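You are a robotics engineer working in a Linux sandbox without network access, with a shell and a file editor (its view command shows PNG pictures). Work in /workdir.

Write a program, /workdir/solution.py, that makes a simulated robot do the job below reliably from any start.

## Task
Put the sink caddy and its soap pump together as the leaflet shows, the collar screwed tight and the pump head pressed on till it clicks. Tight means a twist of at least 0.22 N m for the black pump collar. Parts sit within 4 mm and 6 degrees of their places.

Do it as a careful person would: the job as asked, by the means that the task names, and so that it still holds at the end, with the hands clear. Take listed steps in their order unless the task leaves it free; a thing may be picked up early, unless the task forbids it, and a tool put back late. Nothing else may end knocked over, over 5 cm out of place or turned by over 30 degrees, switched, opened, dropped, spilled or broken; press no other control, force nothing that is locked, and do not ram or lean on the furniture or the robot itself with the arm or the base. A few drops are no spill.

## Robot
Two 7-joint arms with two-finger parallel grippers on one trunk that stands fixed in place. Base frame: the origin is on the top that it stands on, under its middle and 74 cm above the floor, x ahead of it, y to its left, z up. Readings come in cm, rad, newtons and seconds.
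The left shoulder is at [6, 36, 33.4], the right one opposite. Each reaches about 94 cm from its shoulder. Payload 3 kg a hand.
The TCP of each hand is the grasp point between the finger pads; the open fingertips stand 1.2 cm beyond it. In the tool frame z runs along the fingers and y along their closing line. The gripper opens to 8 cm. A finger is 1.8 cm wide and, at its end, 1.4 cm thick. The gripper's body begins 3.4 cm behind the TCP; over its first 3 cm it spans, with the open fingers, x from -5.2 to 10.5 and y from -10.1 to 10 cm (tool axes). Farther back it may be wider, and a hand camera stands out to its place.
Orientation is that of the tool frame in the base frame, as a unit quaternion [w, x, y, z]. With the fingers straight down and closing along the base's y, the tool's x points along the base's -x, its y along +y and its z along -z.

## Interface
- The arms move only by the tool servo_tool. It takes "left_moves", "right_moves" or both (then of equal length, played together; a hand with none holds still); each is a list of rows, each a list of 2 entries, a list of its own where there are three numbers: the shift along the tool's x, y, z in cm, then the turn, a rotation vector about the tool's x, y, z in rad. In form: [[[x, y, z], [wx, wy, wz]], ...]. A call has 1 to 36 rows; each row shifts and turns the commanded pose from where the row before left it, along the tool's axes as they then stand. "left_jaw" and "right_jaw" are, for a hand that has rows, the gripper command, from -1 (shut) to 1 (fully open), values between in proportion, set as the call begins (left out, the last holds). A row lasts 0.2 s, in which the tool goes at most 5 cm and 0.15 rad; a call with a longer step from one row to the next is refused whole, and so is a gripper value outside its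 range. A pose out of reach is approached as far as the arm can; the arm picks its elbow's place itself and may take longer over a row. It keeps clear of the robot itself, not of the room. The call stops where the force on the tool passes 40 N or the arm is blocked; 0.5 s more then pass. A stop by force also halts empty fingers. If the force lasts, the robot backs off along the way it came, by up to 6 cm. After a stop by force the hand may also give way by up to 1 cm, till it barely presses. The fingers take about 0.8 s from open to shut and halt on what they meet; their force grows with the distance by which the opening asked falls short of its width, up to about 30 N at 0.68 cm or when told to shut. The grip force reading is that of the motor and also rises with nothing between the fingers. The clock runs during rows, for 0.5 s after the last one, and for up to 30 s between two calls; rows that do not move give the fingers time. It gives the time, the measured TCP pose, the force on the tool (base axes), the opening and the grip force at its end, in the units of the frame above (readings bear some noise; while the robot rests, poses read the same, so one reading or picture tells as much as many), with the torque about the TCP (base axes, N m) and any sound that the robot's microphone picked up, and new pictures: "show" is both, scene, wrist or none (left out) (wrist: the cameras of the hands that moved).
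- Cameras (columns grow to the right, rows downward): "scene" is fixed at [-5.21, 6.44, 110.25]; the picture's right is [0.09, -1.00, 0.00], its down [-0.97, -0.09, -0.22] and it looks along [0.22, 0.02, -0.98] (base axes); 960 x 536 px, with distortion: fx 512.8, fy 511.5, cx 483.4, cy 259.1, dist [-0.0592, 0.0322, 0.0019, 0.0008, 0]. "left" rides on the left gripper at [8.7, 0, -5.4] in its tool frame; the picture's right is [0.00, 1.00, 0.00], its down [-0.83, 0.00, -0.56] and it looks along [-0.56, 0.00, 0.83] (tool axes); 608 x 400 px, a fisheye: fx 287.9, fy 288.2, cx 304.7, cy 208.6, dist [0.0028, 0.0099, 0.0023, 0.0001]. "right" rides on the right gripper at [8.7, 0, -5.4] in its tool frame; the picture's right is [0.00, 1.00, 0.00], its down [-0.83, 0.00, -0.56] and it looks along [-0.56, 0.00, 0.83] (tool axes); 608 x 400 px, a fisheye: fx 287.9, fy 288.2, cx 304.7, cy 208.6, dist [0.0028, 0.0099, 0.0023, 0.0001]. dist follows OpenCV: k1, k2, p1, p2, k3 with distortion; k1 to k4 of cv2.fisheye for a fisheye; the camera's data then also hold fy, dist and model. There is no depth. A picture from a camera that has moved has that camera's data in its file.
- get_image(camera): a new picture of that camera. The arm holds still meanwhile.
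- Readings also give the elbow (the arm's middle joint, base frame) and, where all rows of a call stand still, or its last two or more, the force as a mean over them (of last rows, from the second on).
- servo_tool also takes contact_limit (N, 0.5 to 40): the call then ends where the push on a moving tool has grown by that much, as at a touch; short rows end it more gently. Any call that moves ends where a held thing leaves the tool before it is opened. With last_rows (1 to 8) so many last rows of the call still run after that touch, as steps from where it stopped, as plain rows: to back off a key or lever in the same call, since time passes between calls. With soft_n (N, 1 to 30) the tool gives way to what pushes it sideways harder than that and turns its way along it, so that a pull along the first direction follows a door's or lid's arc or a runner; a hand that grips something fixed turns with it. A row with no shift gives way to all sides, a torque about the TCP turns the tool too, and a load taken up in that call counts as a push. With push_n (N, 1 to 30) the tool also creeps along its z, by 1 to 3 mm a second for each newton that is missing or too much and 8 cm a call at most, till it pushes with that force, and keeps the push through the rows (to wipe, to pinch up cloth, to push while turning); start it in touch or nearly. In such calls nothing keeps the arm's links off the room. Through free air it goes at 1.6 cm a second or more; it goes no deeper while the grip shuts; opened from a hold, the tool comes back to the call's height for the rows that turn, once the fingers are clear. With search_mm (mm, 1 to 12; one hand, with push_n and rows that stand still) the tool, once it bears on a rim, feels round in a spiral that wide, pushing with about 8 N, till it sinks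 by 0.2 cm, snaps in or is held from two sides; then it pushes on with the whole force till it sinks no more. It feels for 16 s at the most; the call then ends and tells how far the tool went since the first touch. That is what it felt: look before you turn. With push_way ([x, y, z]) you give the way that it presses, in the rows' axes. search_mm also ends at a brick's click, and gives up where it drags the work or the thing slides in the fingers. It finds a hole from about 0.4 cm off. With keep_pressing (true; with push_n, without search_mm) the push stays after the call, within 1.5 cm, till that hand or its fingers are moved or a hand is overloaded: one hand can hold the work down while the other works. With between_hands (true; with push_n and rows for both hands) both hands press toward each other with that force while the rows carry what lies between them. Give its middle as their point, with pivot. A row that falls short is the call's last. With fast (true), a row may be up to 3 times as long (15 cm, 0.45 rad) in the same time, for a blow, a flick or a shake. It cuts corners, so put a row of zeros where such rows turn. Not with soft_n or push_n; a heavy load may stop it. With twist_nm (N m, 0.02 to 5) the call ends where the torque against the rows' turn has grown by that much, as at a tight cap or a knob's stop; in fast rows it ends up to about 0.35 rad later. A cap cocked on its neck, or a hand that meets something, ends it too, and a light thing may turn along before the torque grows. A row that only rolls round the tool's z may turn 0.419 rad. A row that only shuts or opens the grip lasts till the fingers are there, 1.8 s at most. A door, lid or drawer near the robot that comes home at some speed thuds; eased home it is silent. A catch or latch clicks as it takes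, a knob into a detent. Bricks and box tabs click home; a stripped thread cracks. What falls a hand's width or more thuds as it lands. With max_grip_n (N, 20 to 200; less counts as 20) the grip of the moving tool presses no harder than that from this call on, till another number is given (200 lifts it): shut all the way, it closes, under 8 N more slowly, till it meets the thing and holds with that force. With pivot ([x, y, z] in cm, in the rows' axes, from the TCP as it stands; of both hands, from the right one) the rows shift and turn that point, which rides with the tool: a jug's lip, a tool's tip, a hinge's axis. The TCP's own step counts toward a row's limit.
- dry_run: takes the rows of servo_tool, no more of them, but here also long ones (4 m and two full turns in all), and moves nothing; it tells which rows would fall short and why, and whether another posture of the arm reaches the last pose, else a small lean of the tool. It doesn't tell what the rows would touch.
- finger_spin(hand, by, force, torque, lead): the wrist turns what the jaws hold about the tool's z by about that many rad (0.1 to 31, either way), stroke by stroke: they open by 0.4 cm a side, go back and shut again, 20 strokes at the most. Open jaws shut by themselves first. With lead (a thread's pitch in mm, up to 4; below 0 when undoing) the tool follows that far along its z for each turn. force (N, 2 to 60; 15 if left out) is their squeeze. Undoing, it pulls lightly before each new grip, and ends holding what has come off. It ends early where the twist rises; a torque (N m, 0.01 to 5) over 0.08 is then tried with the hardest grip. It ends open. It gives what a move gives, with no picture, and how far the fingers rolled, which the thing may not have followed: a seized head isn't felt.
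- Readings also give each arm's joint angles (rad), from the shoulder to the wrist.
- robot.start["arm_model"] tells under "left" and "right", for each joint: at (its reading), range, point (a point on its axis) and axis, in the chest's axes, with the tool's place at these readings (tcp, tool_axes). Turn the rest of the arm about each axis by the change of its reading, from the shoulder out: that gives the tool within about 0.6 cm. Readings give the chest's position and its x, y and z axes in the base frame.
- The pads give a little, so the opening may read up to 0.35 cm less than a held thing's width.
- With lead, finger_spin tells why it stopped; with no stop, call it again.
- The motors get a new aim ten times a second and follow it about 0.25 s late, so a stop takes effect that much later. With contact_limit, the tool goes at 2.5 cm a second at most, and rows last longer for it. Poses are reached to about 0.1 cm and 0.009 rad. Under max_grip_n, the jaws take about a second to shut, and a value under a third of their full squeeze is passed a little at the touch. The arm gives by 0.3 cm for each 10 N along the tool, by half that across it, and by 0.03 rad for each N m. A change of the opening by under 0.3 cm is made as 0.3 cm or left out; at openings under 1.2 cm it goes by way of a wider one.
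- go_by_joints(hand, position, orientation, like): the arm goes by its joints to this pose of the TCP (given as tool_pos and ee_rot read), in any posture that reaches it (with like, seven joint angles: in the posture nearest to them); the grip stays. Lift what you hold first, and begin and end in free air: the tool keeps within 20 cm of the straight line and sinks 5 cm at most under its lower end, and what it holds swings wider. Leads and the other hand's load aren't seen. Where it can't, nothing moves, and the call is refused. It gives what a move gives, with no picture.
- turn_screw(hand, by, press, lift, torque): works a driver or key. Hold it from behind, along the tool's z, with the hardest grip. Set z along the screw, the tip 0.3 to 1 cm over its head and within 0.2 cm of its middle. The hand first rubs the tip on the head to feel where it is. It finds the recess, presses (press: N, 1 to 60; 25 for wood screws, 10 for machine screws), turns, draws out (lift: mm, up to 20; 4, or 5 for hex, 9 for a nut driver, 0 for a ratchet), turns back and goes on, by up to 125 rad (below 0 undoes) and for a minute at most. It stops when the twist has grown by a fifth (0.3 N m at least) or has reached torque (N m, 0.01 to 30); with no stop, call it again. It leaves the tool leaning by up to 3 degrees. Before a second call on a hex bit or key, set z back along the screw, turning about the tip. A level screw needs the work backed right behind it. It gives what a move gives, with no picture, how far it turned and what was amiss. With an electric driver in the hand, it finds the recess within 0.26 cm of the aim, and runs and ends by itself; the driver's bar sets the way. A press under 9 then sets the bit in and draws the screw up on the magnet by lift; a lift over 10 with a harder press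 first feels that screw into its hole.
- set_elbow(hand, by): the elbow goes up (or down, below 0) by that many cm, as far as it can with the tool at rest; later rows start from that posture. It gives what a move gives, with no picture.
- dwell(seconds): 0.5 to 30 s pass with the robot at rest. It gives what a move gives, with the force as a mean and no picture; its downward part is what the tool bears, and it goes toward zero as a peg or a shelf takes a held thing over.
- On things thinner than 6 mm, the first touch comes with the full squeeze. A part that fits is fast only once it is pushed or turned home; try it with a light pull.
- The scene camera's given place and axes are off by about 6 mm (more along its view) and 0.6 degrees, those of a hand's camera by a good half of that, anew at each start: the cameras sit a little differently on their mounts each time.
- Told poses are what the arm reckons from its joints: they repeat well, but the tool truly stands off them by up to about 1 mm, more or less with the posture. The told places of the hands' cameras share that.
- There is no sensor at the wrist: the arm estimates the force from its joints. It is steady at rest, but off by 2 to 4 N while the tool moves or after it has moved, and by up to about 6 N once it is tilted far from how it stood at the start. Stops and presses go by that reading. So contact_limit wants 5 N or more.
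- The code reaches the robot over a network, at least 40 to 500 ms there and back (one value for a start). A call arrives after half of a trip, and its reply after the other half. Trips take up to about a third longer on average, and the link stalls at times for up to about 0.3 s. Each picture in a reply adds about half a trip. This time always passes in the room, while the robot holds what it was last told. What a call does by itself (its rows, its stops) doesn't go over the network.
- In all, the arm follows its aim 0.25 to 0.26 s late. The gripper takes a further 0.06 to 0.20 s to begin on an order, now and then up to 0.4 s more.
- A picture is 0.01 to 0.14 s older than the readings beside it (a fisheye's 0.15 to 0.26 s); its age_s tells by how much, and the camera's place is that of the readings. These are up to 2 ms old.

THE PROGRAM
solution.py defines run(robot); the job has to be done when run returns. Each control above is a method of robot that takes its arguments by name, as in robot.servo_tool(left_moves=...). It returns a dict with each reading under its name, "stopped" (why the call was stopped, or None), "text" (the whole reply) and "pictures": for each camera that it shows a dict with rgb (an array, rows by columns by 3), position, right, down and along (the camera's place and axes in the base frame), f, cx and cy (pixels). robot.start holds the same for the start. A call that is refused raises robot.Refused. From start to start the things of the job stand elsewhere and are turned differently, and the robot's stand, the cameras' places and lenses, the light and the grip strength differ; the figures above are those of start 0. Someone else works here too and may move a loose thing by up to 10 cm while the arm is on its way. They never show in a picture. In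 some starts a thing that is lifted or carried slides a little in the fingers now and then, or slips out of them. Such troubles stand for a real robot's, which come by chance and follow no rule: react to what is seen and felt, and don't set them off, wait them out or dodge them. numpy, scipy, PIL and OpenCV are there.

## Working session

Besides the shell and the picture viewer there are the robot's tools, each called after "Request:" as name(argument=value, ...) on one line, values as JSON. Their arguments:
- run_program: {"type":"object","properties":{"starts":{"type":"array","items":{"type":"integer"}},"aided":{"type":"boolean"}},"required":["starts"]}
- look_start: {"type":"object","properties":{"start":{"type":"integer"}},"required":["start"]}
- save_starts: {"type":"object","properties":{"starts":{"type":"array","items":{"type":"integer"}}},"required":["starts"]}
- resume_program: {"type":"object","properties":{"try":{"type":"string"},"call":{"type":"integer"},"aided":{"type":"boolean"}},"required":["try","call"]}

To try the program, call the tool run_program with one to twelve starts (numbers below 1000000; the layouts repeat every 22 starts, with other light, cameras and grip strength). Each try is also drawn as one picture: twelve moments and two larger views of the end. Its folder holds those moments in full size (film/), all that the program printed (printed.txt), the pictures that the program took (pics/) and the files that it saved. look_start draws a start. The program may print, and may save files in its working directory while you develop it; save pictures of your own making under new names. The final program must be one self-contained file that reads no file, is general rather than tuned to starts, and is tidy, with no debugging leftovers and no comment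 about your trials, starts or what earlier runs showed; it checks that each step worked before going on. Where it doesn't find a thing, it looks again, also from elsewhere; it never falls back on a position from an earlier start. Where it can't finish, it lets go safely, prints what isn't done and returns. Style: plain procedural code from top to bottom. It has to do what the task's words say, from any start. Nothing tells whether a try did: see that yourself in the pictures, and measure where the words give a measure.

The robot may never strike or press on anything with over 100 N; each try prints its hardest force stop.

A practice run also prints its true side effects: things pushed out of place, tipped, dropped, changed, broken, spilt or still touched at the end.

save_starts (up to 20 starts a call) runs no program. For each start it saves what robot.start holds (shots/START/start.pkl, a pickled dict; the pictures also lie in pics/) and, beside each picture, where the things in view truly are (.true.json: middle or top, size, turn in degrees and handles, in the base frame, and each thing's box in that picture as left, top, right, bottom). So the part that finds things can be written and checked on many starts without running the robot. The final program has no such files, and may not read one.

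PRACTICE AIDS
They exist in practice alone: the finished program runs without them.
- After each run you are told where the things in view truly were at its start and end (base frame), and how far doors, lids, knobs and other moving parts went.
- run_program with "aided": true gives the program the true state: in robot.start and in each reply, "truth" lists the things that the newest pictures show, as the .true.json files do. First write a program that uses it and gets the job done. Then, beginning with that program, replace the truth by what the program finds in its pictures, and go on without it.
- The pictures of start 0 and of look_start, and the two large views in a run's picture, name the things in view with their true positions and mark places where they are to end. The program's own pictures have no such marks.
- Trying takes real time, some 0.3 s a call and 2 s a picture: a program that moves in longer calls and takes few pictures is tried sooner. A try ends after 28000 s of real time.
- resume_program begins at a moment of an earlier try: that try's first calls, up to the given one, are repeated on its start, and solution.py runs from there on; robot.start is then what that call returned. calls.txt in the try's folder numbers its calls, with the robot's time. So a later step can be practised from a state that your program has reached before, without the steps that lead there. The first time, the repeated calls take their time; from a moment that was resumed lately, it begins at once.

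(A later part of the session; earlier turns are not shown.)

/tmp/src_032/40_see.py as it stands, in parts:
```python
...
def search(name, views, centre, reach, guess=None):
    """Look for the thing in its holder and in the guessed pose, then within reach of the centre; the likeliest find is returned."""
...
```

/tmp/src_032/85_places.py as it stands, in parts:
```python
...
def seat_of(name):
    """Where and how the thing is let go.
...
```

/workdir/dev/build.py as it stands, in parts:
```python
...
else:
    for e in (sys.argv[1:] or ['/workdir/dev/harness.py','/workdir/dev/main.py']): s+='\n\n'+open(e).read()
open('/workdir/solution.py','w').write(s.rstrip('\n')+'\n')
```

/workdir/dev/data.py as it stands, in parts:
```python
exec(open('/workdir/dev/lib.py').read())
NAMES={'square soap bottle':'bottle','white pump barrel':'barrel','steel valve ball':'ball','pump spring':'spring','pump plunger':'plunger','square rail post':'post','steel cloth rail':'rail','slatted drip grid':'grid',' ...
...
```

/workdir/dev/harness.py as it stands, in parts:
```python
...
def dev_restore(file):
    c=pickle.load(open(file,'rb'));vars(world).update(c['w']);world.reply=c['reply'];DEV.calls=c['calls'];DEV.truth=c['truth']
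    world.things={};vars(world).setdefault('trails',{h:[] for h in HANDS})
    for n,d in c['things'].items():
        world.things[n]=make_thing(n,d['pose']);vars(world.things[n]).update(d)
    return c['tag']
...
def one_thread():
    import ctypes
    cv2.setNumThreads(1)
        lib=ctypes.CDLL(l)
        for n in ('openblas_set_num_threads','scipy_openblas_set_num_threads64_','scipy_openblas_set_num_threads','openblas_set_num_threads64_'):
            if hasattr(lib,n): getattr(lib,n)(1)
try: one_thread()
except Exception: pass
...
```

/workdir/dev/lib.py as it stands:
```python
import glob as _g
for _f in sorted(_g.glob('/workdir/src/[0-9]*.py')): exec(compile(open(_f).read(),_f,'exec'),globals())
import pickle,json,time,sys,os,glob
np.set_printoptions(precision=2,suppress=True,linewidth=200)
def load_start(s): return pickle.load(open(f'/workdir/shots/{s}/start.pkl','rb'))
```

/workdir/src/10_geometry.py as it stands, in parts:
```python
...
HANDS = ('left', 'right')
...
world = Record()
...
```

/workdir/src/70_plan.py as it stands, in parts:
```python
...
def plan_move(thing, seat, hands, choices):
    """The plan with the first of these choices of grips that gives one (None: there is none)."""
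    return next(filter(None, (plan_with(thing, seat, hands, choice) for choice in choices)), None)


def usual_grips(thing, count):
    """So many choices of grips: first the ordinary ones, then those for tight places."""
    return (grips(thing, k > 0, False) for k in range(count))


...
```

```bash
cd /workdir; cat dev/stock.py | head -30; grep -n "one_thread\|harness" dev/plans.py dev/fake.py | head; cat > /tmp/m/t1.py <<'E'
exec(open('/workdir/dev/lib.py').read())
h=open('/workdir/dev/harness.py').read()
exec(h if sys.argv[1]=='one' else h.replace('try: one_thread()','try: cv2.setNumThreads(1)' if sys.argv[1]=='cv' else 'try: pass'))
def note(*a): pass
def dev_fit(*a,**k): pass
dev_restore('/workdir/runs/030_start1033/ck_0205.pkl')
vs=[]
for n in (227,230,233):
    w=pickle.load(open('/workdir/runs/030_start1033/w%04d.pkl'%n,'rb'));view=w['view']
    smooth = cv2.GaussianBlur(view.image.astype(np.float32), (0, 0), 0.7)
    bands = smooth @ np.float32([[0.3, 0.9, 0.45], [0.5, -0.9, 0.45], [0.2, 0, -0.9]])
    light = cv2.GaussianBlur(bands[..., 0], (0, 0), 2.5)[..., None] * 0.6 + 0.25 * np.percentile(bands[..., 0], 90)
    du, dv = (cv2.Scharr(bands, -1, k, 1 - k) / 32 / light for k in (1, 0))
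    view.slopes = np.stack([(du * du).sum(axis=2), (du * dv).sum(axis=2), (dv * dv).sum(axis=2)], axis=2);vs.append(view)
t0,c0=time.time(),time.process_time()
t=search('head',vs,np.array([14,48,0.]),14)
t1,c1=time.time(),time.process_time()
p=plan_move(world.things['post 1'],seat_of('post 1'),HANDS[::-1],usual_grips(world.things['post 1'],1))
print(sys.argv[1],'search %.1f cpu %.1f plan %.1f cpu %.1f'%(t1-t0,c1-c0,time.time()-t1,time.process_time()-c1),t.belief)
E
for m in one none cv; do (python /tmp/m/t1.py $m & python /tmp/m/t1.py $m & python /tmp/m/t1.py $m; wait); done
```

```text
# offline take_stock on saved survey views:  stock.py DIR...
exec(open('/workdir/dev/bench.py').read())
def stock(d,verbose=False):
    G=globals();D_='/workdir/runs/'+d
    if os.path.exists(D_+'/truth.pkl'):
        st,V,truth=load15(int(d.split('start')[1]));scene=V[0];V=V[1:]
    else:
        ids=sorted(int(f[-8:-4]) for f in glob.glob(D_+'/w*.pkl'));log=open(D_+'/log.txt',errors='ignore').read()
        last=int(re.search(r'\[(\d+) t\d+ r\d+\] plates',log)[1]);c=[pickle.load(open('%s/w%04d.pkl'%(D_,i),'rb')) for i in ids if i<=last];truth=c[-1]['truth']
        ck=sorted(glob.glob(D_+'/ck_*.pkl'))
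        if ck: open_run(d)
        else: wake(Record(start=load_start(int(d.split('start')[1]))))
        world.things={};world.mounts={h:np.eye(4) for h in HANDS};world.whites={k:[] for k in world.whites};world.built=[];world.decoys=[]
        V=[revive(x['view']) for x in c];scene=V[0];V=V[1:]
        for v in V: v.nudge=np.eye(4)
    lost=[]
    G.update(glance=lambda *a,**k:[],park=lambda *a:None,survey=lambda:V,take_view=lambda c:scene,find=lambda n:lost.append(n),tr=lambda *a:'')
    G['note']=(lambda *a:print(*[round(float(x),2) if isinstance(x,float) else x for x in a])) if verbose else (lambda *a:None)
    t0=time.time();take_stock();out=[]
    for n,t in world.things.items():
        if n in truth:
            e=min(np.linalg.norm(middle_of(t)-truth[m]['centre']) for m in truth if m[:4]==n[:4] and (n[:4]=='post' or m==n))
            if e>0.35+0.6*(n=='leaflet')+0.4*(n=='head') or t.belief<0.4 and n not in FURNITURE: out.append('%s e%.2f b%.2f'%(n,e,t.belief))
    print(d,'%.0fs'%(time.time()-t0),'plates',[round(float(edge_support(world.things[n],V)[0]),2) for n in LEVELS],'; '.join(out),'LOST' if lost else '',*lost,flush=True)
    return V,truth
if __name__=='__main__':
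    for d in sys.argv[1:]: stock(d.rstrip('v'),d[-1]=='v')
one search 8.6 cpu 5.7 plan 3.1 cpu 2.1 0.45936814550068344
one search 8.5 cpu 5.5 plan 3.3 cpu 2.1 0.45936814550068344
one search 8.5 cpu 5.6 plan 3.1 cpu 2.1 0.45936814550068344
none search 7.9 cpu 5.4 plan 2.6 cpu 1.7 0.45936814550068344
none search 8.1 cpu 5.2 plan 2.4 cpu 1.6 0.45936814550068344
none search 8.2 cpu 5.4 plan 2.3 cpu 1.6 0.45936814550068344
cv search 7.4 cpu 5.1 plan 2.6 cpu 1.7 0.45936814550068344
cv search 7.7 cpu 5.1 plan 2.2 cpu 1.6 0.45936814550068344
cv search 8.3 cpu 5.3 plan 2.1 cpu 1.6 0.45936814550068344
```

Request:
run_program(starts=[1044,1045,1046,1047,1048,1049,1050,1051,1052,1053])

```text
start 1044: the program ran to its end; ended at 1260 s after 533 calls; force stops 0; side effects: none; picture: runs/032_start1044/film.png
truly, at the start (base frame, cm): square soap bottle middle [38.4, 50.6, 6.6], turned 98.0 degrees; white pump barrel middle [45.3, 32.6, 6.7], turned -90.0 degrees; steel valve ball middle [36.6, 43.0, 1.5], turned -118.0 degrees; pump spring middle [35.3, 33.4, 1.9], turned 19.0 degrees; pump plunger middle [42.5, 40.3, 3.0], turned 1.0 degrees; square rail post middle [45.6, -12.7, 7.5], turned -5.0 degrees; square rail post middle [45.1, -19.1, 7.5], turned -5.0 degrees; steel cloth rail middle [33.5, -26.0, 2.7], turned -95.0 degrees; slatted drip grid middle [28.4, -12.5, 1.5], turned -171.0 degrees; scouring stone middle [19.5, -24.0, 1.7], turned -92.0 degrees; orange brush cup middle [38.6, -11.3, 2.9], turned -73.0 degrees; wooden palm brush middle [36.5, -19.4, 4.5], turned -95.0 degrees; black pump collar middle [21.9, 54.9, 1.4], turned 17.0 degrees; steel pump head middle [18.1, 36.1, 1.2], turned 101.0 degrees; caddy leaflet middle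 [64.5, 15.1, 13.3], turned -89.0 degrees; blue pump board middle [36.8, 39.8, 2.5], turned -90.0 degrees
truly, at the end (base frame, cm): square soap bottle middle [32.6, 20.6, 6.4], turned 90.0 degrees; pump plunger middle [32.5, 20.5, 14.4], turned 88.0 degrees; square rail post middle [37.8, -0.7, 6.9], turned 90.0 degrees; square rail post middle [37.8, 15.3, 6.9], turned 90.0 degrees; steel cloth rail middle [37.8, 6.8, 11.9], turned 0.0 degrees; slatted drip grid middle [32.3, 11.7, 2.5], turned 90.0 degrees; scouring stone middle [31.9, 11.5, 4.5], turned 92.0 degrees; orange brush cup middle [32.1, 2.0, 3.1], turned -178.0 degrees; wooden palm brush middle [32.1, 2.0, 5.2], turned 101.0 degrees; black pump collar middle [32.6, 20.6, 12.4], turned -53.0 degrees; steel pump head middle [30.6, 20.5, 16.5], turned -90.0 degrees; blue pump board middle [36.8, 39.8, 2.5], turned -90.0 degrees; caddy leaflet middle [64.5, 15.1, 13.3], turned -89.0 degrees; blue caddy board middle [35.6, -18.1, 1.4], turned -95.0 degrees
The caddy and its pump are put together.

start 1045: the program ran to its end; ended at 1301 s after 564 calls; force stops 0; side effects: none; picture: runs/032_start1045/film.png
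truly, at the start (base frame, cm): square soap bottle middle [43.9, 47.6, 6.6], turned -9.0 degrees; white pump barrel middle [40.3, 37.6, 6.7], turned -90.0 degrees; steel valve ball middle [28.5, 36.3, 1.5], turned -61.0 degrees; pump spring middle [38.2, 49.4, 1.9], turned -51.0 degrees; pump plunger middle [44.4, 38.8, 3.0], turned -1.0 degrees; square rail post middle [42.1, -7.4, 7.5], turned 1.0 degrees; square rail post middle [42.2, -13.8, 7.5], turned 1.0 degrees; steel cloth rail middle [31.3, -21.9, 2.7], turned -89.0 degrees; slatted drip grid middle [7.5, -18.2, 0.7], turned 87.0 degrees; scouring stone middle [19.1, -8.9, 2.1], turned 135.0 degrees; orange brush cup middle [30.4, -6.0, 2.9], turned 129.0 degrees; wooden palm brush middle [32.0, -15.1, 4.5], turned 120.0 degrees; black pump collar middle [22.4, 59.4, 1.4], turned 66.0 degrees; steel pump head middle [19.3, 41.7, 2.0], turned 154.0 degrees; caddy leaflet middle [58.3, 20.8, 13.3], turned -89.0 degrees; blue pump board middle [31.8, 44.8, 2.5], turned -90.0 degrees
truly, at the end (base frame, cm): square soap bottle middle [27.5, 25.6, 6.4], turned -1.0 degrees; pump plunger middle [27.5, 25.5, 14.4], turned -154.0 degrees; square rail post middle [32.5, 4.2, 6.9], turned 89.0 degrees; square rail post middle [32.7, 20.1, 6.9], turned -91.0 degrees; steel cloth rail middle [32.6, 11.6, 11.9], turned -1.0 degrees; slatted drip grid middle [27.1, 16.6, 2.5], turned -91.0 degrees; scouring stone middle [27.0, 16.5, 4.5], turned -91.0 degrees; orange brush cup middle [26.9, 7.0, 3.1], turned 12.0 degrees; wooden palm brush middle [26.9, 7.0, 5.2], turned -75.0 degrees; black pump collar middle [27.5, 25.6, 12.4], turned 1.0 degrees; steel pump head middle [25.6, 25.5, 16.5], turned -91.0 degrees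; caddy leaflet middle [58.3, 20.8, 13.3], turned -89.0 degrees; blue pump board middle [31.8, 44.8, 2.5], turned -90.0 degrees
barrel: the left hand did not arrive (stopped in row 15 (left hand): the held thing left t
The caddy and its pump are put together.

start 1046: the program ran to its end; ended at 1657 s after 653 calls; force stops 0; side effects: none; picture: runs/032_start1046/film.png
truly, at the start (base frame, cm): square soap bottle middle [32.3, 40.4, 6.6], turned 172.0 degrees; white pump barrel middle [45.3, 22.6, 6.7], turned -90.0 degrees; steel valve ball middle [43.0, 26.7, 1.5], turned 40.0 degrees; pump spring middle [40.9, 17.5, 1.1], turned -139.0 degrees; pump plunger middle [35.0, 23.6, 3.0], turned 24.0 degrees; square rail post middle [47.6, -25.2, 7.5], turned 1.0 degrees; square rail post middle [47.7, -31.6, 7.5], turned 1.0 degrees; steel cloth rail middle [36.9, -39.7, 2.7], turned -89.0 degrees; slatted drip grid middle [25.9, -23.9, 1.5], turned 2.0 degrees; scouring stone middle [29.1, -33.8, 2.1], turned 1.0 degrees; orange brush cup middle [40.1, -21.4, 2.9], turned 14.0 degrees; wooden palm brush middle [39.2, -32.8, 4.5], turned -89.0 degrees; black pump collar middle [25.3, 26.6, 2.2], turned 86.0 degrees; steel pump head middle [18.8, 40.6, 1.2], turned 15.0 degrees; caddy leaflet middle [63.7, 2.3, 13.3], turned -90.0 degrees; blue pump board middle [36.8, 29.8, 2.5], turned -90.0 degrees
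truly, at the end (base frame, cm): square soap bottle middle [32.6, 10.5, 6.4], turned 180.0 degrees; pump plunger middle [32.5, 10.5, 14.4], turned -78.0 degrees; square rail post middle [37.7, 5.2, 6.9], turned -90.0 degrees; square rail post middle [37.6, -10.9, 6.9], turned 89.0 degrees; steel cloth rail middle [37.6, -3.2, 11.9], turned -1.0 degrees; slatted drip grid middle [32.1, 1.6, 2.5], turned 89.0 degrees; scouring stone middle [32.4, 1.6, 4.5], turned -91.0 degrees; orange brush cup middle [32.0, -8.1, 3.1], turned -14.0 degrees; wooden palm brush middle [32.1, -8.3, 5.2], turned 69.0 degrees; black pump collar middle [32.6, 10.5, 12.4], turned 111.0 degrees; steel pump head middle [30.6, 10.4, 16.5], turned -89.0 degrees; blue caddy board middle [38.2, -31.6, 1.4], turned -89.0 degrees; blue pump board middle [36.8, 29.8, 2.5], turned -90.0 degrees
collar: the right hand did not arrive (stopped in row 5 (right hand): the held thing left 
cup: the right arm was stopped (stopped (right hand): the held thing left the tool; the co
stone: it is not clear how the stone is held
The caddy and its pump are put together.

start 1047: the program ran to its end; ended at 2050 s after 819 calls; force stops 1, the hardest at 40 N; side effects: none; picture: runs/032_start1047/film.png
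truly, at the start (base frame, cm): square soap bottle middle [41.5, 28.7, 6.6], turned 52.0 degrees; white pump barrel middle [45.3, 17.6, 6.7], turned -90.0 degrees; steel valve ball middle [49.3, 27.1, 1.5], turned 38.0 degrees; pump plunger middle [54.1, 23.1, 0.6], turned -90.0 degrees; square rail post middle [46.3, -27.0, 7.5], turned 0.0 degrees; square rail post middle [46.3, -33.4, 7.5], turned 0.0 degrees; steel cloth rail middle [35.2, -41.3, 2.7], turned -90.0 degrees; slatted drip grid middle [29.8, -49.2, 1.1], turned 145.0 degrees; scouring stone middle [25.6, -35.6, 2.1], turned -98.0 degrees; orange brush cup middle [45.6, -20.2, 2.6], turned 72.0 degrees; wooden palm brush middle [40.4, -31.5, 4.5], turned 55.0 degrees; steel pump head middle [18.6, 24.0, 1.2], turned 133.0 degrees; caddy leaflet middle [61.8, -4.2, 13.3], turned -90.0 degrees; blue caddy board middle [36.8, -33.2, 1.4], turned -90.0 degrees; green caddy base middle [34.0, -4.2, 1.2], turned -90.0 degrees; blue pump board middle [36.8, 24.8, 2.5], turned -90.0 degrees
truly, at the end (base frame, cm): square soap bottle middle [32.6, 5.7, 6.4], turned 91.0 degrees; pump plunger middle [32.5, 5.7, 14.4], turned -80.0 degrees; square rail post middle [37.8, -15.6, 6.9], turned -90.0 degrees; square rail post middle [37.8, 0.3, 6.9], turned 90.0 degrees; steel cloth rail middle [37.8, -8.2, 11.9], turned 0.0 degrees; slatted drip grid middle [32.3, -3.2, 2.5], turned 90.0 degrees; scouring stone middle [32.0, -3.3, 4.5], turned 89.0 degrees; orange brush cup middle [32.3, -13.0, 3.1], turned -75.0 degrees; wooden palm brush middle [32.4, -13.0, 5.2], turned -81.0 degrees; black pump collar middle [32.6, 5.7, 12.4], turned 179.0 degrees; steel pump head middle [30.6, 5.7, 16.5], turned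 -90.0 degrees; blue caddy board middle [36.8, -33.2, 1.4], turned -90.0 degrees; blue pump board middle [36.8, 24.8, 2.5], turned -90.0 degrees
rail: the right arm was stopped (stopped (right hand): the force on the tool passed its li
rail: the right hand did not arrive (stopped in row 3 (right hand): the force on the tool 
The caddy and its pump are put together.

start 1048: the program ran to its end; ended at 1154 s after 506 calls; force stops 0; side effects: none; picture: runs/032_start1048/film.png
truly, at the start (base frame, cm): square soap bottle middle [29.4, 19.5, 6.6], turned 166.0 degrees; white pump barrel middle [45.3, 22.6, 6.7], turned -90.0 degrees; steel valve ball middle [49.3, 36.2, 1.5], turned 179.0 degrees; pump spring middle [44.1, 29.3, 1.9], turned -5.0 degrees; pump plunger middle [22.6, 17.4, 2.2], turned 74.0 degrees; square rail post middle [46.8, -24.1, 7.5], turned -1.0 degrees; square rail post middle [46.7, -30.5, 7.5], turned -1.0 degrees; steel cloth rail middle [35.5, -38.2, 2.7], turned -91.0 degrees; slatted drip grid middle [28.1, -23.7, 1.5], turned -1.0 degrees; scouring stone middle [17.0, -24.6, 1.3], turned -104.0 degrees; orange brush cup middle [38.3, -23.4, 2.9], turned -91.0 degrees; wooden palm brush middle [34.4, -31.4, 4.5], turned -4.0 degrees; black pump collar middle [30.1, 46.5, 1.4], turned 142.0 degrees; steel pump head middle [28.0, 26.8, 2.0], turned -67.0 degrees; caddy leaflet middle [63.7, 3.2, 13.3], turned -90.0 degrees; blue pump board middle [36.8, 29.8, 2.5], turned -90.0 degrees
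truly, at the end (base frame, cm): square soap bottle middle [32.6, 10.6, 6.4], turned -179.0 degrees; pump plunger middle [32.5, 10.6, 14.4], turned -99.0 degrees; square rail post middle [37.8, -10.7, 6.9], turned 89.0 degrees; square rail post middle [37.8, 5.3, 6.9], turned 91.0 degrees; steel cloth rail middle [37.8, -3.0, 11.9], turned 0.0 degrees; slatted drip grid middle [32.3, 1.7, 2.5], turned 90.0 degrees; scouring stone middle [32.2, 1.5, 4.5], turned 90.0 degrees; orange brush cup middle [32.1, -8.0, 3.1], turned -42.0 degrees; wooden palm brush middle [32.2, -8.0, 5.2], turned 70.0 degrees; black pump collar middle [32.6, 10.6, 12.4], turned 101.0 degrees; steel pump head middle [30.6, 10.5, 16.5], turned -90.0 degrees; blue caddy board middle [37.2, -30.1, 1.4], turned -91.0 degrees; blue pump board middle [36.8, 29.8, 2.5], turned -90.0 degrees
cup: the cup is not where it was
The caddy and its pump are put together.

start 1049: the program ran to its end; ended at 1054 s after 500 calls; force stops 0; side effects: none; picture: runs/032_start1049/film.png
truly, at the start (base frame, cm): square soap bottle middle [43.1, 49.8, 6.6], turned -112.0 degrees; white pump barrel middle [45.2, 31.9, 6.7], turned -89.0 degrees; steel valve ball middle [51.5, 31.5, 0.7], turned -76.0 degrees; pump spring middle [36.4, 35.5, 1.9], turned 27.0 degrees; pump plunger middle [40.8, 36.1, 3.0], turned 84.0 degrees; square rail post middle [47.2, -12.2, 7.5], turned 2.0 degrees; square rail post middle [47.4, -18.6, 7.5], turned 2.0 degrees; steel cloth rail middle [36.7, -26.9, 2.7], turned -88.0 degrees; slatted drip grid middle [21.2, -12.2, 1.2], turned -54.0 degrees; scouring stone middle [15.2, -25.3, 1.3], turned 4.0 degrees; orange brush cup middle [31.3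, -10.9, 2.9], turned 147.0 degrees; wooden palm brush middle [47.7, -7.3, 4.5], turned 104.0 degrees; black pump collar middle [22.4, 51.7, 1.8], turned 41.0 degrees; steel pump head middle [25.4, 44.5, 2.0], turned 52.0 degrees; caddy leaflet middle [64.7, 10.1, 13.3], turned -90.0 degrees; blue pump board middle [36.6, 39.0, 2.5], turned -89.0 degrees
truly, at the end (base frame, cm): square soap bottle middle [32.6, 20.6, 6.4], turned -89.0 degrees; pump plunger middle [32.5, 20.6, 14.4], turned -101.0 degrees; square rail post middle [37.8, 15.3, 6.9], turned -90.0 degrees; square rail post middle [37.8, -0.7, 6.9], turned 90.0 degrees; steel cloth rail middle [37.9, 7.0, 11.9], turned 0.0 degrees; slatted drip grid middle [32.3, 11.7, 2.5], turned 90.0 degrees; scouring stone middle [31.9, 11.5, 4.5], turned -92.0 degrees; orange brush cup middle [32.1, 2.0, 3.1], turned -47.0 degrees; wooden palm brush middle [32.1, 2.0, 5.2], turned -17.0 degrees; black pump collar middle [32.6, 20.6, 12.4], turned 15.0 degrees; steel pump head middle [30.6, 20.6, 16.5], turned -90.0 degrees; blue pump board middle [36.6, 39.0, 2.5], turned -89.0 degrees; blue caddy board middle [37.9, -18.7, 1.4], turned -88.0 degrees
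The caddy and its pump are put together.

start 1050: the program ran to its end; ended at 1369 s after 559 calls; force stops 0; side effects: none; picture: runs/032_start1050/film.png
truly, at the start (base frame, cm): square soap bottle middle [59.5, 29.3, 2.8], turned -6.0 degrees; white pump barrel middle [45.3, 22.6, 6.7], turned -90.0 degrees; steel valve ball middle [45.9, 29.2, 1.5], turned -28.0 degrees; pump spring middle [47.3, 17.0, 1.1], turned -166.0 degrees; pump plunger middle [45.2, 44.5, 0.6], turned 20.0 degrees; square rail post middle [46.3, -22.0, 7.5], turned 0.0 degrees; square rail post middle [46.3, -28.4, 7.5], turned 0.0 degrees; steel cloth rail middle [35.2, -36.3, 2.7], turned -90.0 degrees; slatted drip grid middle [28.8, -24.1, 1.5], turned 127.0 degrees; scouring stone middle [17.5, -20.5, 1.3], turned -141.0 degrees; orange brush cup middle [37.8, -21.4, 2.9], turned -90.0 degrees; wooden palm brush middle [41.1, -31.1, 4.5], turned -172.0 degrees; black pump collar middle [32.0, 40.8, 2.2], turned 134.0 degrees; steel pump head middle [19.7, 28.4, 1.2], turned -55.0 degrees; caddy leaflet middle [63.1, 2.8, 13.3], turned -91.0 degrees; blue pump board middle [36.8, 29.8, 2.5], turned -90.0 degrees
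truly, at the end (base frame, cm): square soap bottle middle [32.6, 10.6, 6.4], turned -89.0 degrees; pump plunger middle [32.5, 10.6, 14.4], turned -43.0 degrees; square rail post middle [37.8, -10.7, 6.9], turned 90.0 degrees; square rail post middle [37.8, 5.2, 6.9], turned 90.0 degrees; steel cloth rail middle [37.8, -2.9, 11.9], turned 0.0 degrees; slatted drip grid middle [32.2, 1.7, 2.5], turned -90.0 degrees; scouring stone middle [32.0, 1.6, 4.5], turned 91.0 degrees; orange brush cup middle [32.2, -8.0, 3.1], turned 136.0 degrees; wooden palm brush middle [32.3, -7.9, 5.2], turned -36.0 degrees; black pump collar middle [32.6, 10.6, 12.4], turned 130.0 degrees; steel pump head middle [30.6, 10.6, 16.5], turned -90.0 degrees; blue pump board middle [36.8, 29.8, 2.5], turned -90.0 degrees; blue caddy board middle [36.8, -28.2, 1.4], turned -90.0 degrees
bottle: no free way for the left arm
bottle: the bottle cannot be set in as it is held
The caddy and its pump are put together.

start 1051: the program ran to its end; ended at 1488 s after 665 calls; force stops 0; side effects: none; picture: runs/032_start1051/film.png
truly, at the start (base frame, cm): square soap bottle middle [37.8, 43.0, 6.6], turned 67.0 degrees; white pump barrel middle [45.3, 32.6, 6.7], turned -90.0 degrees; steel valve ball middle [31.5, 26.4, 0.7], turned 154.0 degrees; pump spring middle [37.4, 28.7, 1.9], turned -86.0 degrees; pump plunger middle [42.5, 25.3, 0.6], turned 162.0 degrees; square rail post middle [44.1, -13.4, 7.5], turned 3.0 degrees; square rail post middle [44.5, -19.8, 7.5], turned 3.0 degrees; steel cloth rail middle [33.8, -28.3, 2.7], turned -87.0 degrees; slatted drip grid middle [18.0, -16.1, 1.2], turned -2.0 degrees; scouring stone middle [25.9, -22.6,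 2.1], turned 3.0 degrees; orange brush cup middle [30.3, -11.3, 2.9], turned 69.0 degrees; wooden palm brush middle [36.0, -21.3, 4.5], turned -87.0 degrees; black pump collar middle [30.5, 49.4, 2.2], turned 17.0 degrees; steel pump head middle [24.1, 41.0, 2.0], turned -136.0 degrees; caddy leaflet middle [62.6, 8.8, 13.3], turned -92.0 degrees; blue pump board middle [36.8, 39.8, 2.5], turned -90.0 degrees
truly, at the end (base frame, cm): square soap bottle middle [32.6, 20.4, 6.4], turned 91.0 degrees; pump plunger middle [32.5, 20.4, 14.4], turned 11.0 degrees; square rail post middle [37.8, -0.9, 6.9], turned 90.0 degrees; square rail post middle [37.8, 15.2, 6.9], turned 90.0 degrees; steel cloth rail middle [37.7, 6.8, 11.9], turned 0.0 degrees; slatted drip grid middle [32.2, 11.5, 2.5], turned -90.0 degrees; scouring stone middle [31.9, 11.3, 4.5], turned 91.0 degrees; orange brush cup middle [32.1, 1.9, 3.1], turned -172.0 degrees; wooden palm brush middle [32.1, 1.9, 5.2], turned 110.0 degrees; black pump collar middle [32.6, 20.4, 12.4], turned -8.0 degrees; steel pump head middle [30.5, 20.4, 16.5], turned -90.0 degrees; blue pump board middle [36.8, 39.8, 2.5], turned -90.0 degrees; blue caddy board middle [35.0, -20.1, 1.4], turned -87.0 degrees
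head: no free way for the right arm
The caddy and its pump are put together.

start 1052: the program ran to its end; ended at 1123 s after 527 calls; force stops 0; side effects: none; picture: runs/032_start1052/film.png
truly, at the start (base frame, cm): square soap bottle middle [47.4, 29.3, 6.6], turned -152.0 degrees; white pump barrel middle [45.0, 21.6, 6.7], turned -93.0 degrees; steel valve ball middle [39.8, 34.2, 1.5], turned -151.0 degrees; pump spring middle [40.5, 21.3, 1.9], turned -77.0 degrees; pump plunger middle [34.7, 44.2, 0.6], turned 20.0 degrees; square rail post middle [46.3, -22.0, 7.5], turned 0.0 degrees; square rail post middle [46.3, -28.4, 7.5], turned 0.0 degrees; steel cloth rail middle [35.2, -36.3, 2.7], turned -90.0 degrees; slatted drip grid middle [27.6, -22.0, 1.5], turned 0.0 degrees; scouring stone middle [12.5, -20.6, 1.3], turned -137.0 degrees; orange brush cup middle [37.8, -21.4, 2.9], turned -90.0 degrees; wooden palm brush middle [32.6, -29.4, 4.5], turned -14.0 degrees; black pump collar middle [31.1, 27.4, 2.2], turned -69.0 degrees; steel pump head middle [26.4, 43.8, 1.0], turned 140.0 degrees; caddy leaflet middle [63.9, 0.6, 13.3], turned -93.0 degrees; blue pump board middle [36.9, 29.2, 2.5], turned -93.0 degrees
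truly, at the end (base frame, cm): square soap bottle middle [32.6, 10.6, 6.4], turned -179.0 degrees; pump plunger middle [32.5, 10.6, 14.4], turned -14.0 degrees; square rail post middle [37.8, -10.7, 6.9], turned 90.0 degrees; square rail post middle [37.8, 5.2, 6.9], turned 90.0 degrees; steel cloth rail middle [37.8, -3.0, 11.9], turned 0.0 degrees; slatted drip grid middle [32.3, 1.7, 2.5], turned 90.0 degrees; scouring stone middle [32.1, 1.5, 4.5], turned 90.0 degrees; orange brush cup middle [32.2, -7.9, 3.1], turned -92.0 degrees; wooden palm brush middle [32.3, -8.0, 5.2], turned 107.0 degrees; black pump collar middle [32.6, 10.6, 12.4], turned -105.0 degrees; steel pump head middle [30.6, 10.6, 16.5], turned -90.0 degrees; blue pump board middle [36.9, 29.2, 2.5], turned -93.0 degrees; blue caddy board middle [36.8, -28.2, 1.4], turned -90.0 degrees
head: the left hand did not arrive (stopped in row 4 (left hand): the arm was blocked (arm
The caddy and its pump are put together.

start 1053: the program ran to its end; ended at 1303 s after 585 calls; force stops 0; side effects: none; picture: runs/032_start1053/film.png
truly, at the start (base frame, cm): square soap bottle middle [39.0, 47.0, 6.6], turned 139.0 degrees; white pump barrel middle [45.3, 32.6, 6.7], turned -90.0 degrees; steel valve ball middle [42.1, 27.6, 0.7], turned 89.0 degrees; pump spring middle [21.7, 28.8, 0.7], turned 88.0 degrees; pump plunger middle [44.5, 38.0, 3.0], turned -50.0 degrees; square rail post middle [47.9, -12.5, 7.5], turned -1.0 degrees; square rail post middle [47.7, -18.9, 7.5], turned -1.0 degrees; steel cloth rail middle [36.5, -26.6, 2.7], turned -91.0 degrees; slatted drip grid middle [29.2, -12.1, 1.5], turned -1.0 degrees; scouring stone middle [15.0, -15.3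, 1.3], turned 86.0 degrees; orange brush cup middle [42.2, -17.4, 2.9], turned -78.0 degrees; wooden palm brush middle [34.1, -20.5, 4.5], turned -163.0 degrees; black pump collar middle [30.9, 44.8, 2.2], turned -23.0 degrees; steel pump head middle [19.3, 48.9, 1.2], turned 84.0 degrees; caddy leaflet middle [64.9, 18.9, 13.3], turned -90.0 degrees; green caddy base middle [34.0, 10.8, 1.2], turned -90.0 degrees
truly, at the end (base frame, cm): square soap bottle middle [32.6, 20.6, 6.4], turned 91.0 degrees; pump plunger middle [32.6, 20.6, 14.4], turned 162.0 degrees; square rail post middle [37.8, -0.7, 6.9], turned 90.0 degrees; square rail post middle [37.8, 15.2, 6.9], turned 90.0 degrees; steel cloth rail middle [37.8, 7.0, 11.9], turned 0.0 degrees; slatted drip grid middle [32.3, 11.7, 2.5], turned -90.0 degrees; scouring stone middle [32.1, 11.6, 4.5], turned -89.0 degrees; orange brush cup middle [32.2, 2.1, 3.1], turned 89.0 degrees; wooden palm brush middle [32.3, 2.0, 5.2], turned -26.0 degrees; black pump collar middle [32.6, 20.6, 12.4], turned -47.0 degrees; steel pump head middle [30.6, 20.7, 16.5], turned -90.0 degrees; blue pump board middle [36.8, 39.8, 2.5], turned -90.0 degrees; caddy leaflet middle [64.9, 18.9, 13.3], turned -90.0 degrees; blue caddy board middle [38.2, -18.5, 1.4], turned -91.0 degrees
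The caddy and its pump are put together.
```

```bash
cd /workdir; ls runs/032_start1047 runs/032_start1047/film; ls runs/032_start1047/pics | wc -l; for s in 1045 1046 1047 1052; do echo == $s; cat runs/032_start$s/printed.txt; done; grep -v "^[0-9]* [0-9.]* s [a-z_]*$" runs/032_start1047/calls.txt | head; grep -v "^[0-9]* [0-9.]* s [a-z_]*$" runs/032_start1052/calls.txt | head; python - <<'E'
from PIL import Image
print(Image.open('/workdir/runs/032_start1047/film.png').size)
E
```

```text
runs/032_start1047:
calls.txt
film
film.png
pics
printed.txt
solution.py

runs/032_start1047/film:
00_0s.png
01_45s.png
02_125s.png
03_184s.png
04_300s.png
05_441s.png
06_713s.png
07_984s.png
08_1222s.png
09_1435s.png
10_1767s.png
11_2050s.png
492
== 1045
barrel: the left hand did not arrive (stopped in row 15 (left hand): the held thing left t
The caddy and its pump are put together.
== 1046
collar: the right hand did not arrive (stopped in row 5 (right hand): the held thing left 
cup: the right arm was stopped (stopped (right hand): the held thing left the tool; the co
stone: it is not clear how the stone is held
The caddy and its pump are put together.
== 1047
rail: the right arm was stopped (stopped (right hand): the force on the tool passed its li
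rail: the right hand did not arrive (stopped in row 3 (right hand): the force on the tool 
The caddy and its pump are put together.
== 1052
head: the left hand did not arrive (stopped in row 4 (left hand): the arm was blocked (arm
The caddy and its pump are put together.
(1280, 1000)
```

View /workdir/runs/032_start1047/film.png

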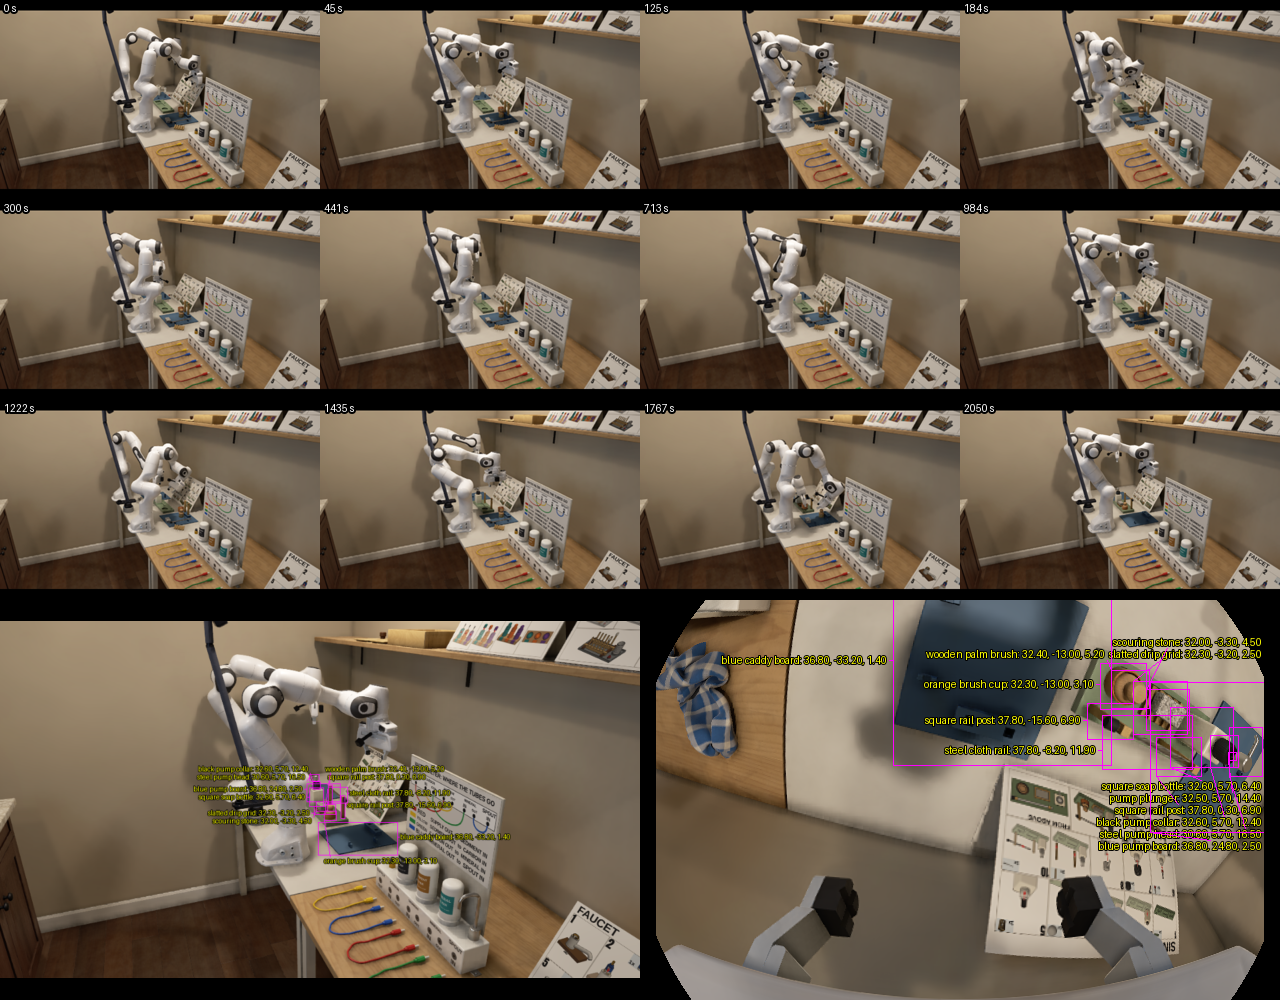

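```bash
cd /workdir; d=runs/032_start1047; ls $d/pics | head -6; cat $d/pics/$(ls $d/pics | grep json | sed -n 100p); echo; python - <<'E'
import json,glob,os,numpy as np
d='/workdir/runs/032_start1047'
calls=[l.split() for l in open(d+'/calls.txt') if l[0].isdigit()]
print(open(d+'/calls.txt').readline())
pics=sorted(glob.glob(d+'/pics/*.json'))
gi=[c for c in calls if c[3]=='get_image']
print(len(pics),len(gi))
for p,c in zip(pics[-len(gi):],gi):
    if 1230<float(c[1])<1620:
        j=json.load(open(p));print(c[0],c[1],os.path.basename(p),np.round(j['position']),np.round(j['along'],1))
E
```

```text
000_left.json
000_left.png
000_right.json
000_right.png
000_scene.json
000_scene.png
{"position": [27.44, -35.32, 31.62], "right": [0.0037, 1.0, -0.0002], "down": [0.9973, -0.0037, 0.0733], "along": [0.0733, -0.0004, -0.9973], "f": 287.9, "cx": 304.7, "cy": 208.6, "fy": 288.2, "dist": [0.0028, 0.0099, 0.0023, 0.0001], "model": "fisheye", "age_s": 0.237}
1 2.4 s go_by_joints

246 243
460 1236.6 511_right.json [18. 28. 16.] [-0.  -0.3 -0.9]
462 1239.8 513_right.json [18. 29. 11.] [-0.  -0.3 -0.9]
466 1246.4 517_right.json [18. 29. 14.] [-0.  -0.3 -0.9]
469 1253.6 520_right.json [28.  1. 28.] [ 0.3  0.2 -0.9]
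472 1264.0 523_right.json [27.  1. 26.] [ 0.3  0.2 -0.9]
474 1266.4 525_right.json [27.  1. 26.] [ 0.3  0.2 -0.9]
482 1281.8 533_right.json [29.  2. 31.] [ 0.3  0.2 -0.9]
484 1285.5 535_left.json [39. 21. 37.] [-0.2 -0.  -1. ]
487 1292.5 539_right.json [ 47. -28.  25.] [-0.  -0.3 -0.9]
489 1295.9 541_right.json [ 46. -27.  21.] [-0.  -0.3 -0.9]
493 1302.2 545_right.json [ 46. -27.  24.] [-0.  -0.3 -0.9]
497 1309.2 549_right.json [31.  0. 23.] [ 0.3  0.  -0.9]
501 1318.6 553_left.json [45. 29. 16.] [-0.2 -0.9 -0.4]
502 1319.2 554_right.json [31.  0. 21.] [ 0.3  0.  -0.9]
509 1348.8 561_right.json [33.  0. 24.] [ 0.3  0.  -0.9]
510 1350.1 562_left.json [45. 29. 16.] [-0.2 -0.9 -0.4]
513 1357.4 565_right.json [ 47. -36.  23.] [-0.   0.6 -0.8]
515 1360.7 568_right.json [ 46. -35.  19.] [ 0.   0.5 -0.8]
519 1366.7 572_right.json [ 46. -35.  22.] [ 0.   0.5 -0.8]
522 1372.3 575_right.json [ 29. -16.  21.] [ 0.5 -0.  -0.8]
526 1381.9 579_left.json [41.  1. 22.] [-0.2 -0.1 -1. ]
527 1382.4 580_right.json [ 29. -16.  19.] [ 0.5 -0.  -0.8]
533 1395.2 586_right.json [ 29. -16.  23.] [ 0.5 -0.  -0.8]
534 1396.4 587_left.json [41.  1. 22.] [-0.2 -0.1 -1. ]
538 1409.4 591_right.json [ 46. -52.  25.] [-0.5  0.5 -0.7]
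540 1416.4 593_right.json [ 37. -26.  25.] [ 0.5 -0.3 -0.8]
542 1420.5 595_right.json [ 25. -44.  28.] [ 0.1  0.  -1. ]
544 1426.6 597_right.json [ 52. -57.  36.] [-0.4  0.4 -0.8]
546 1435.3 600_right.json [ 35. -19.  36.] [ 0.  -0.6 -0.8]
549 1449.3 603_right.json [ 38. -45.  12.] [-0.8  0.2 -0.5]
551 1452.6 605_right.json [ 37. -43.   8.] [-0.8  0.2 -0.5]
555 1458.7 609_right.json [ 36. -43.  11.] [-0.8  0.2 -0.5]
561 1470.5 616_right.json [ 23. -41.  21.] [ 0.1 -0.2 -1. ]
563 1478.6 618_right.json [ 37. -29.  15.] [ 0.2 -0.8 -0.6]
567 1488.3 622_left.json [ 41. -29.  35.] [ 0.3  0.1 -0.9]
568 1490.8 623_right.json [ 37. -27.  14.] [ 0.2 -0.8 -0.5]
570 1493.2 625_left.json [ 41. -29.  35.] [ 0.3  0.1 -0.9]
571 1493.7 626_right.json [ 37. -27.  15.] [ 0.2 -0.8 -0.6]
573 1496.2 628_left.json [ 41. -29.  35.] [ 0.3  0.1 -0.9]
574 1496.7 629_right.json [ 36. -27.  15.] [ 0.2 -0.8 -0.6]
577 1502.3 632_left.json [ 41. -29.  35.] [ 0.3  0.1 -0.9]
582 1508.9 637_right.json [ 36. -28.  15.] [ 0.2 -0.8 -0.6]
585 1515.1 641_right.json [ 36. -29.  16.] [ 0.2 -0.7 -0.6]
590 1525.6 646_left.json [ 41. -29.  35.] [ 0.3  0.1 -0.9]
591 1528.2 647_right.json [ 36. -27.  16.] [ 0.2 -0.7 -0.6]
593 1530.5 649_left.json [ 41. -29.  35.] [ 0.3  0.1 -0.9]
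594 1531.0 650_right.json [ 36. -27.  16.] [ 0.2 -0.7 -0.6]
597 1536.7 653_left.json [ 41. -29.  35.] [ 0.3  0.1 -0.9]
601 1549.2 657_left.json [33. -3. 28.] [ 0.5  0.3 -0.8]
603 1553.9 659_left.json [23. -4. 27.] [ 0.3  0.5 -0.8]
604 1554.3 660_right.json [ 37. -11.  16.] [ 0.2 -0.7 -0.6]
606 1557.0 662_left.json [23. -4. 27.] [ 0.3  0.5 -0.8]
607 1557.5 663_right.json [ 36. -11.  16.] [ 0.3 -0.7 -0.6]
610 1563.5 666_left.json [23. -4. 27.] [ 0.3  0.5 -0.8]
616 1575.0 672_right.json [34. -6. 22.] [ 0.3 -0.7 -0.6]
620 1584.8 676_left.json [ 44. -23.  27.] [ 0.1  0.  -1. ]
628 1609.2 685_right.json [ 50. -20.  20.] [-0.8 -0.  -0.6]
632 1617.1 689_left.json [32. -9. 27.] [-0.1 -0.  -1. ]
```

```bash
cd /workdir; sed -n '1,/^def servo/p' src/60_motion.py | head -40; sed -n '/^def glide/,/^def travel/p' src/60_motion.py
```

```text
# ---------------------------------------------------------------- moving

def joints_now(hand):
    return np.array(world.reply[hand + '_joint angles'])


def tool_now(hand):
    pose = shift(world.reply[hand + '_tool_pos'])
    pose[:3, :3] = Rotation.from_quat(np.roll(world.reply[hand + '_ee_rot'], -1)).as_matrix()
    return pose


def gap_now(hand):
    return world.reply[hand + '_finger_gap']


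def held_by(hand):
    return [thing for thing in world.things.values() if thing.hand == hand]


def load_of(hand):
    """Points, in the tool's axes, on what the hand holds."""
    return next((moved(thing.pose, thing.rough.cloud[::3]) for thing in held_by(hand)), None)


def around(hand):
    """The obstacles that this hand has to keep clear of."""
    return obstacles([thing.name for thing in held_by(hand)])


def take_in(reply):
    world.reply = reply
    world.heard += str(reply.get('heard') or '')


def row_between(a, b):
    step = inverse(a) @ b
    return [step[:3, 3].tolist(), turn_of(step).tolist()]


def glide(hand, goals, step=1.0, **options):
    """Straight moves that have to arrive, with nothing in their way."""
    stop = servo(hand, goals, step, **options)
    for last in (False, True):
        miss = inverse(tool_now(hand)) @ goals[-1]
        if not stop and np.linalg.norm(miss[:3, 3]) < 0.3 and np.linalg.norm(turn_of(miss)) < 0.04:
            return
        world.aims[hand] = tool_now(hand)
        note('glide missed', hand, stop, miss[:3, 3], turn_of(miss), joints_now(hand), dev_text())  # DEV
        if stop or last:
            world.troubles.append((hand, goals[-1]))
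            raise Trouble(f"the {hand} hand did not arrive ({stop or 'out of reach'})")
        stop = servo(hand, goals[-1:], step, **options)


def joint_line(a, b):
    return np.linspace(a, b, pieces(np.abs(b - a).max(), 0.05) + 1)


def route_room(hand, a, b, tree):
    """The least room along the joints' straight way from a to b, beyond what is asked for there."""
    line = joint_line(a, b)
    room = arm_room(hand, line, tree)
    if room.min() < min(0, room[0] - 0.3):
        return -1.0
    tools = tool_poses(hand, line)
    room = hand_room(tools, gap_now(hand), tree, load_of(hand))
    if held_by(hand):
        others = ball_places(OTHER[hand], joints_now(OTHER[hand]))[0]
        apart = [(cdist(moved(tool, load_of(hand)[::4]), others) - world.arms[OTHER[hand]].radius).min() for tool in tools]
        room = np.minimum(room, apart)
    gone = np.linalg.norm(tools[:, :3, 3] - tools[0, :3, 3], axis=1) + 10 * np.abs(line - a).max(axis=1)
    left = np.linalg.norm(tools[:, :3, 3] - tools[-1, :3, 3], axis=1) + 10 * np.abs(line - b).max(axis=1)
    asked = np.minimum(2.5, np.minimum(room[0] - 0.25 + 0.1 * gone, room[-1] - 0.25 + 0.1 * left))
    return (room - asked).min()


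def free_postures(hand, joints, tree, room):
    """Those of the postures that leave this much room round the hand."""
    if len(joints) == 0:
        return []
    free = hand_room(tool_poses(hand, joints), gap_now(hand), tree, load_of(hand)) > room
    return list(np.asarray(joints)[free & (arm_room(hand, joints, tree) > room / 3)])


def find_route(hand, goal, tree):
    """Postures that lead from where the arm is to the goal through free air (None: no way was found)."""
    start = joints_now(hand)
    if route_room(hand, start, goal, tree) >= 0:
        return [goal]
    arm, nodes = world.arms[hand], [start, goal, *free_postures(hand, world.trails[hand][-8:], tree, 1)]
    for joints in (start, (start + goal) / 2, goal):
        tool = tool_poses(hand, joints)[0]
        outward = unit((tool[:3, 3] - arm.point[0]) * [1, 1, 0])
        lifted = [shift(Z * up + outward * out) @ tool for up, out in ((5, 0), (12, 0), (22, 0), (12, 10), (12, -10), (22, 16))]
        found, reached = solve_joints(hand, np.array(lifted), joints, 25)
        nodes += free_postures(hand, found[reached], tree, 2)
    tried = {(0, 1): False}
    for spreads in ((0.25, 0.5), (0.15, 0.4, 0.8), (0.3, 0.6, 1.0)):
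        for spread in spreads:
            part = np.clip(world.random.uniform(-0.3, 1.3, (36, 1)), 0, 1)
            extra = start * part + goal * (1 - part) + world.random.normal(0, spread, (36, 7))
            extra = np.clip(extra - np.array([0, 1, 0, 1, 0, 0, 0]) * min(spread, 0.4), arm.low + 0.1, arm.high - 0.1)
            nodes += free_postures(hand, extra, tree, 3)
        length = cdist(nodes, nodes) ** 1.2 + 0.5
        for (i, j), free in tried.items():
            length[i, j] = length[i, j] * 0.7 if free else np.inf
        for _ in range(150):
            before = dijkstra(length, indices=0, return_predecessors=True)[1]
            if before[1] < 0:
                break
            way = [1]
            while way[0] != 0:
                way.insert(0, before[way[0]])
            for i, j in zip(way, way[1:]):
                if (i, j) not in tried:
                    tried[i, j] = route_room(hand, nodes[i], nodes[j], tree) >= 0
                    length[i, j] = length[i, j] * 0.7 if tried[i, j] else np.inf
                if not tried[i, j]:
                    break
            else:
                return [nodes[k] for k in way[1:]]
    return None


def go_straight(hand, joints, goal):
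    """Go by the joints to the goal; False if the robot refuses to."""
    try:
        take_in(world.robot.go_by_joints(hand=hand, position=goal[:3, 3].tolist(), like=joints.tolist(),
                                         orientation=np.roll(Rotation.from_matrix(goal[:3, :3]).as_quat(), 1).tolist()))
    except world.robot.Refused:
        return False
    world.aims[hand] = tool_now(hand) if world.reply['stopped'] else goal
    return True


def go_leg(hand, joints, goal=None, splits=6):
    """One straight move of the joints: in halves where the tool would swing wide or the move is refused, the shortest by rows."""
    start = joints_now(hand)
    tools = tool_poses(hand, joint_line(start, joints))
    places, goal = tools[:, :3, 3], tools[-1] if goal is None else goal
    straight = np.linspace(places[0], places[-1], len(places))
    wide = np.linalg.norm(places - straight, axis=1).max() > 14 or places[:, 2].min() < straight[:, 2].min() - 3.5
    world.trails[hand].append(start)
    if wide or not go_straight(hand, joints, goal):
        if len(tools) <= 4 or splits == 0:
            servo(hand, [goal], contact_limit=9)
        else:
            go_leg(hand, (start + joints) / 2, None, splits - 1)
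            if route_room(hand, joints_now(hand), joints, around(hand)) < -1:
                raise Trouble(f'the {hand} arm has left its way')
            go_leg(hand, joints, goal, splits - 1)
    if world.reply['stopped']:
        raise Trouble(f"the {hand} arm was stopped ({world.reply['stopped']})")


def travel(hand, goal, joints, first=True):
```

```bash
cd /workdir; d=runs/032_start1047; sed -n 534,592p $d/calls.txt | awk '{printf "%s:%s:%s  ",$1,$2,substr($4,1,5)}'; python - <<'E'
import cv2,numpy as np
d='/workdir/runs/032_start1047/pics/'
ids=['603_right','605_right','609_right','616_right','618_right','622_left','623_right','632_left','637_right']
ims=[]
for i in ids:
    im=cv2.imread(d+i+'.png').astype(np.float32);im=(np.clip(im/np.percentile(im,99.5),0,1)**0.8*255).astype(np.uint8);im=cv2.resize(im,(486,320));cv2.putText(im,i,(4,16),0,0.6,(0,255,255),2);ims.append(im)
cv2.imwrite('/tmp/a.png',np.vstack([np.hstack(ims[k:k+3]) for k in (0,3,6)]))
E
```

```text
534:1396.4:get_i  535:1400.3:servo  536:1403.0:go_by  537:1409.1:go_by  538:1409.4:get_i  539:1416.1:go_by  540:1416.4:get_i  541:1420.2:go_by  542:1420.5:get_i  543:1426.3:go_by  544:1426.6:get_i  545:1435.0:go_by  546:1435.3:get_i  547:1447.4:go_by  548:1449.0:servo  549:1449.3:get_i  550:1452.2:servo  551:1452.6:get_i  552:1455.0:servo  553:1456.6:servo  554:1458.4:servo  555:1458.7:get_i  556:1462.6:go_by  557:1465.3:go_by  558:1468.1:go_by  559:1469.1:servo  560:1470.2:servo  561:1470.5:get_i  562:1478.3:go_by  563:1478.6:get_i  564:1481.4:servo  565:1483.0:servo  566:1488.0:go_by  567:1488.3:get_i  568:1490.8:get_i  569:1492.9:servo  570:1493.2:get_i  571:1493.7:get_i  572:1495.8:servo  573:1496.2:get_i  574:1496.7:get_i  575:1498.4:servo  576:1502.0:servo  577:1502.3:get_i  578:1504.1:servo  579:1506.5:servo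  580:1507.5:servo  581:1508.6:servo  582:1508.9:get_i  583:1513.5:go_by  584:1514.8:go_by  585:1515.1:get_i  586:1516.9:servo  587:1518.5:servo  588:1522.8:go_by  589:1525.3:go_by  590:1525.6:get_i  591:1528.2:get_i  592:1530.2:servo  
```

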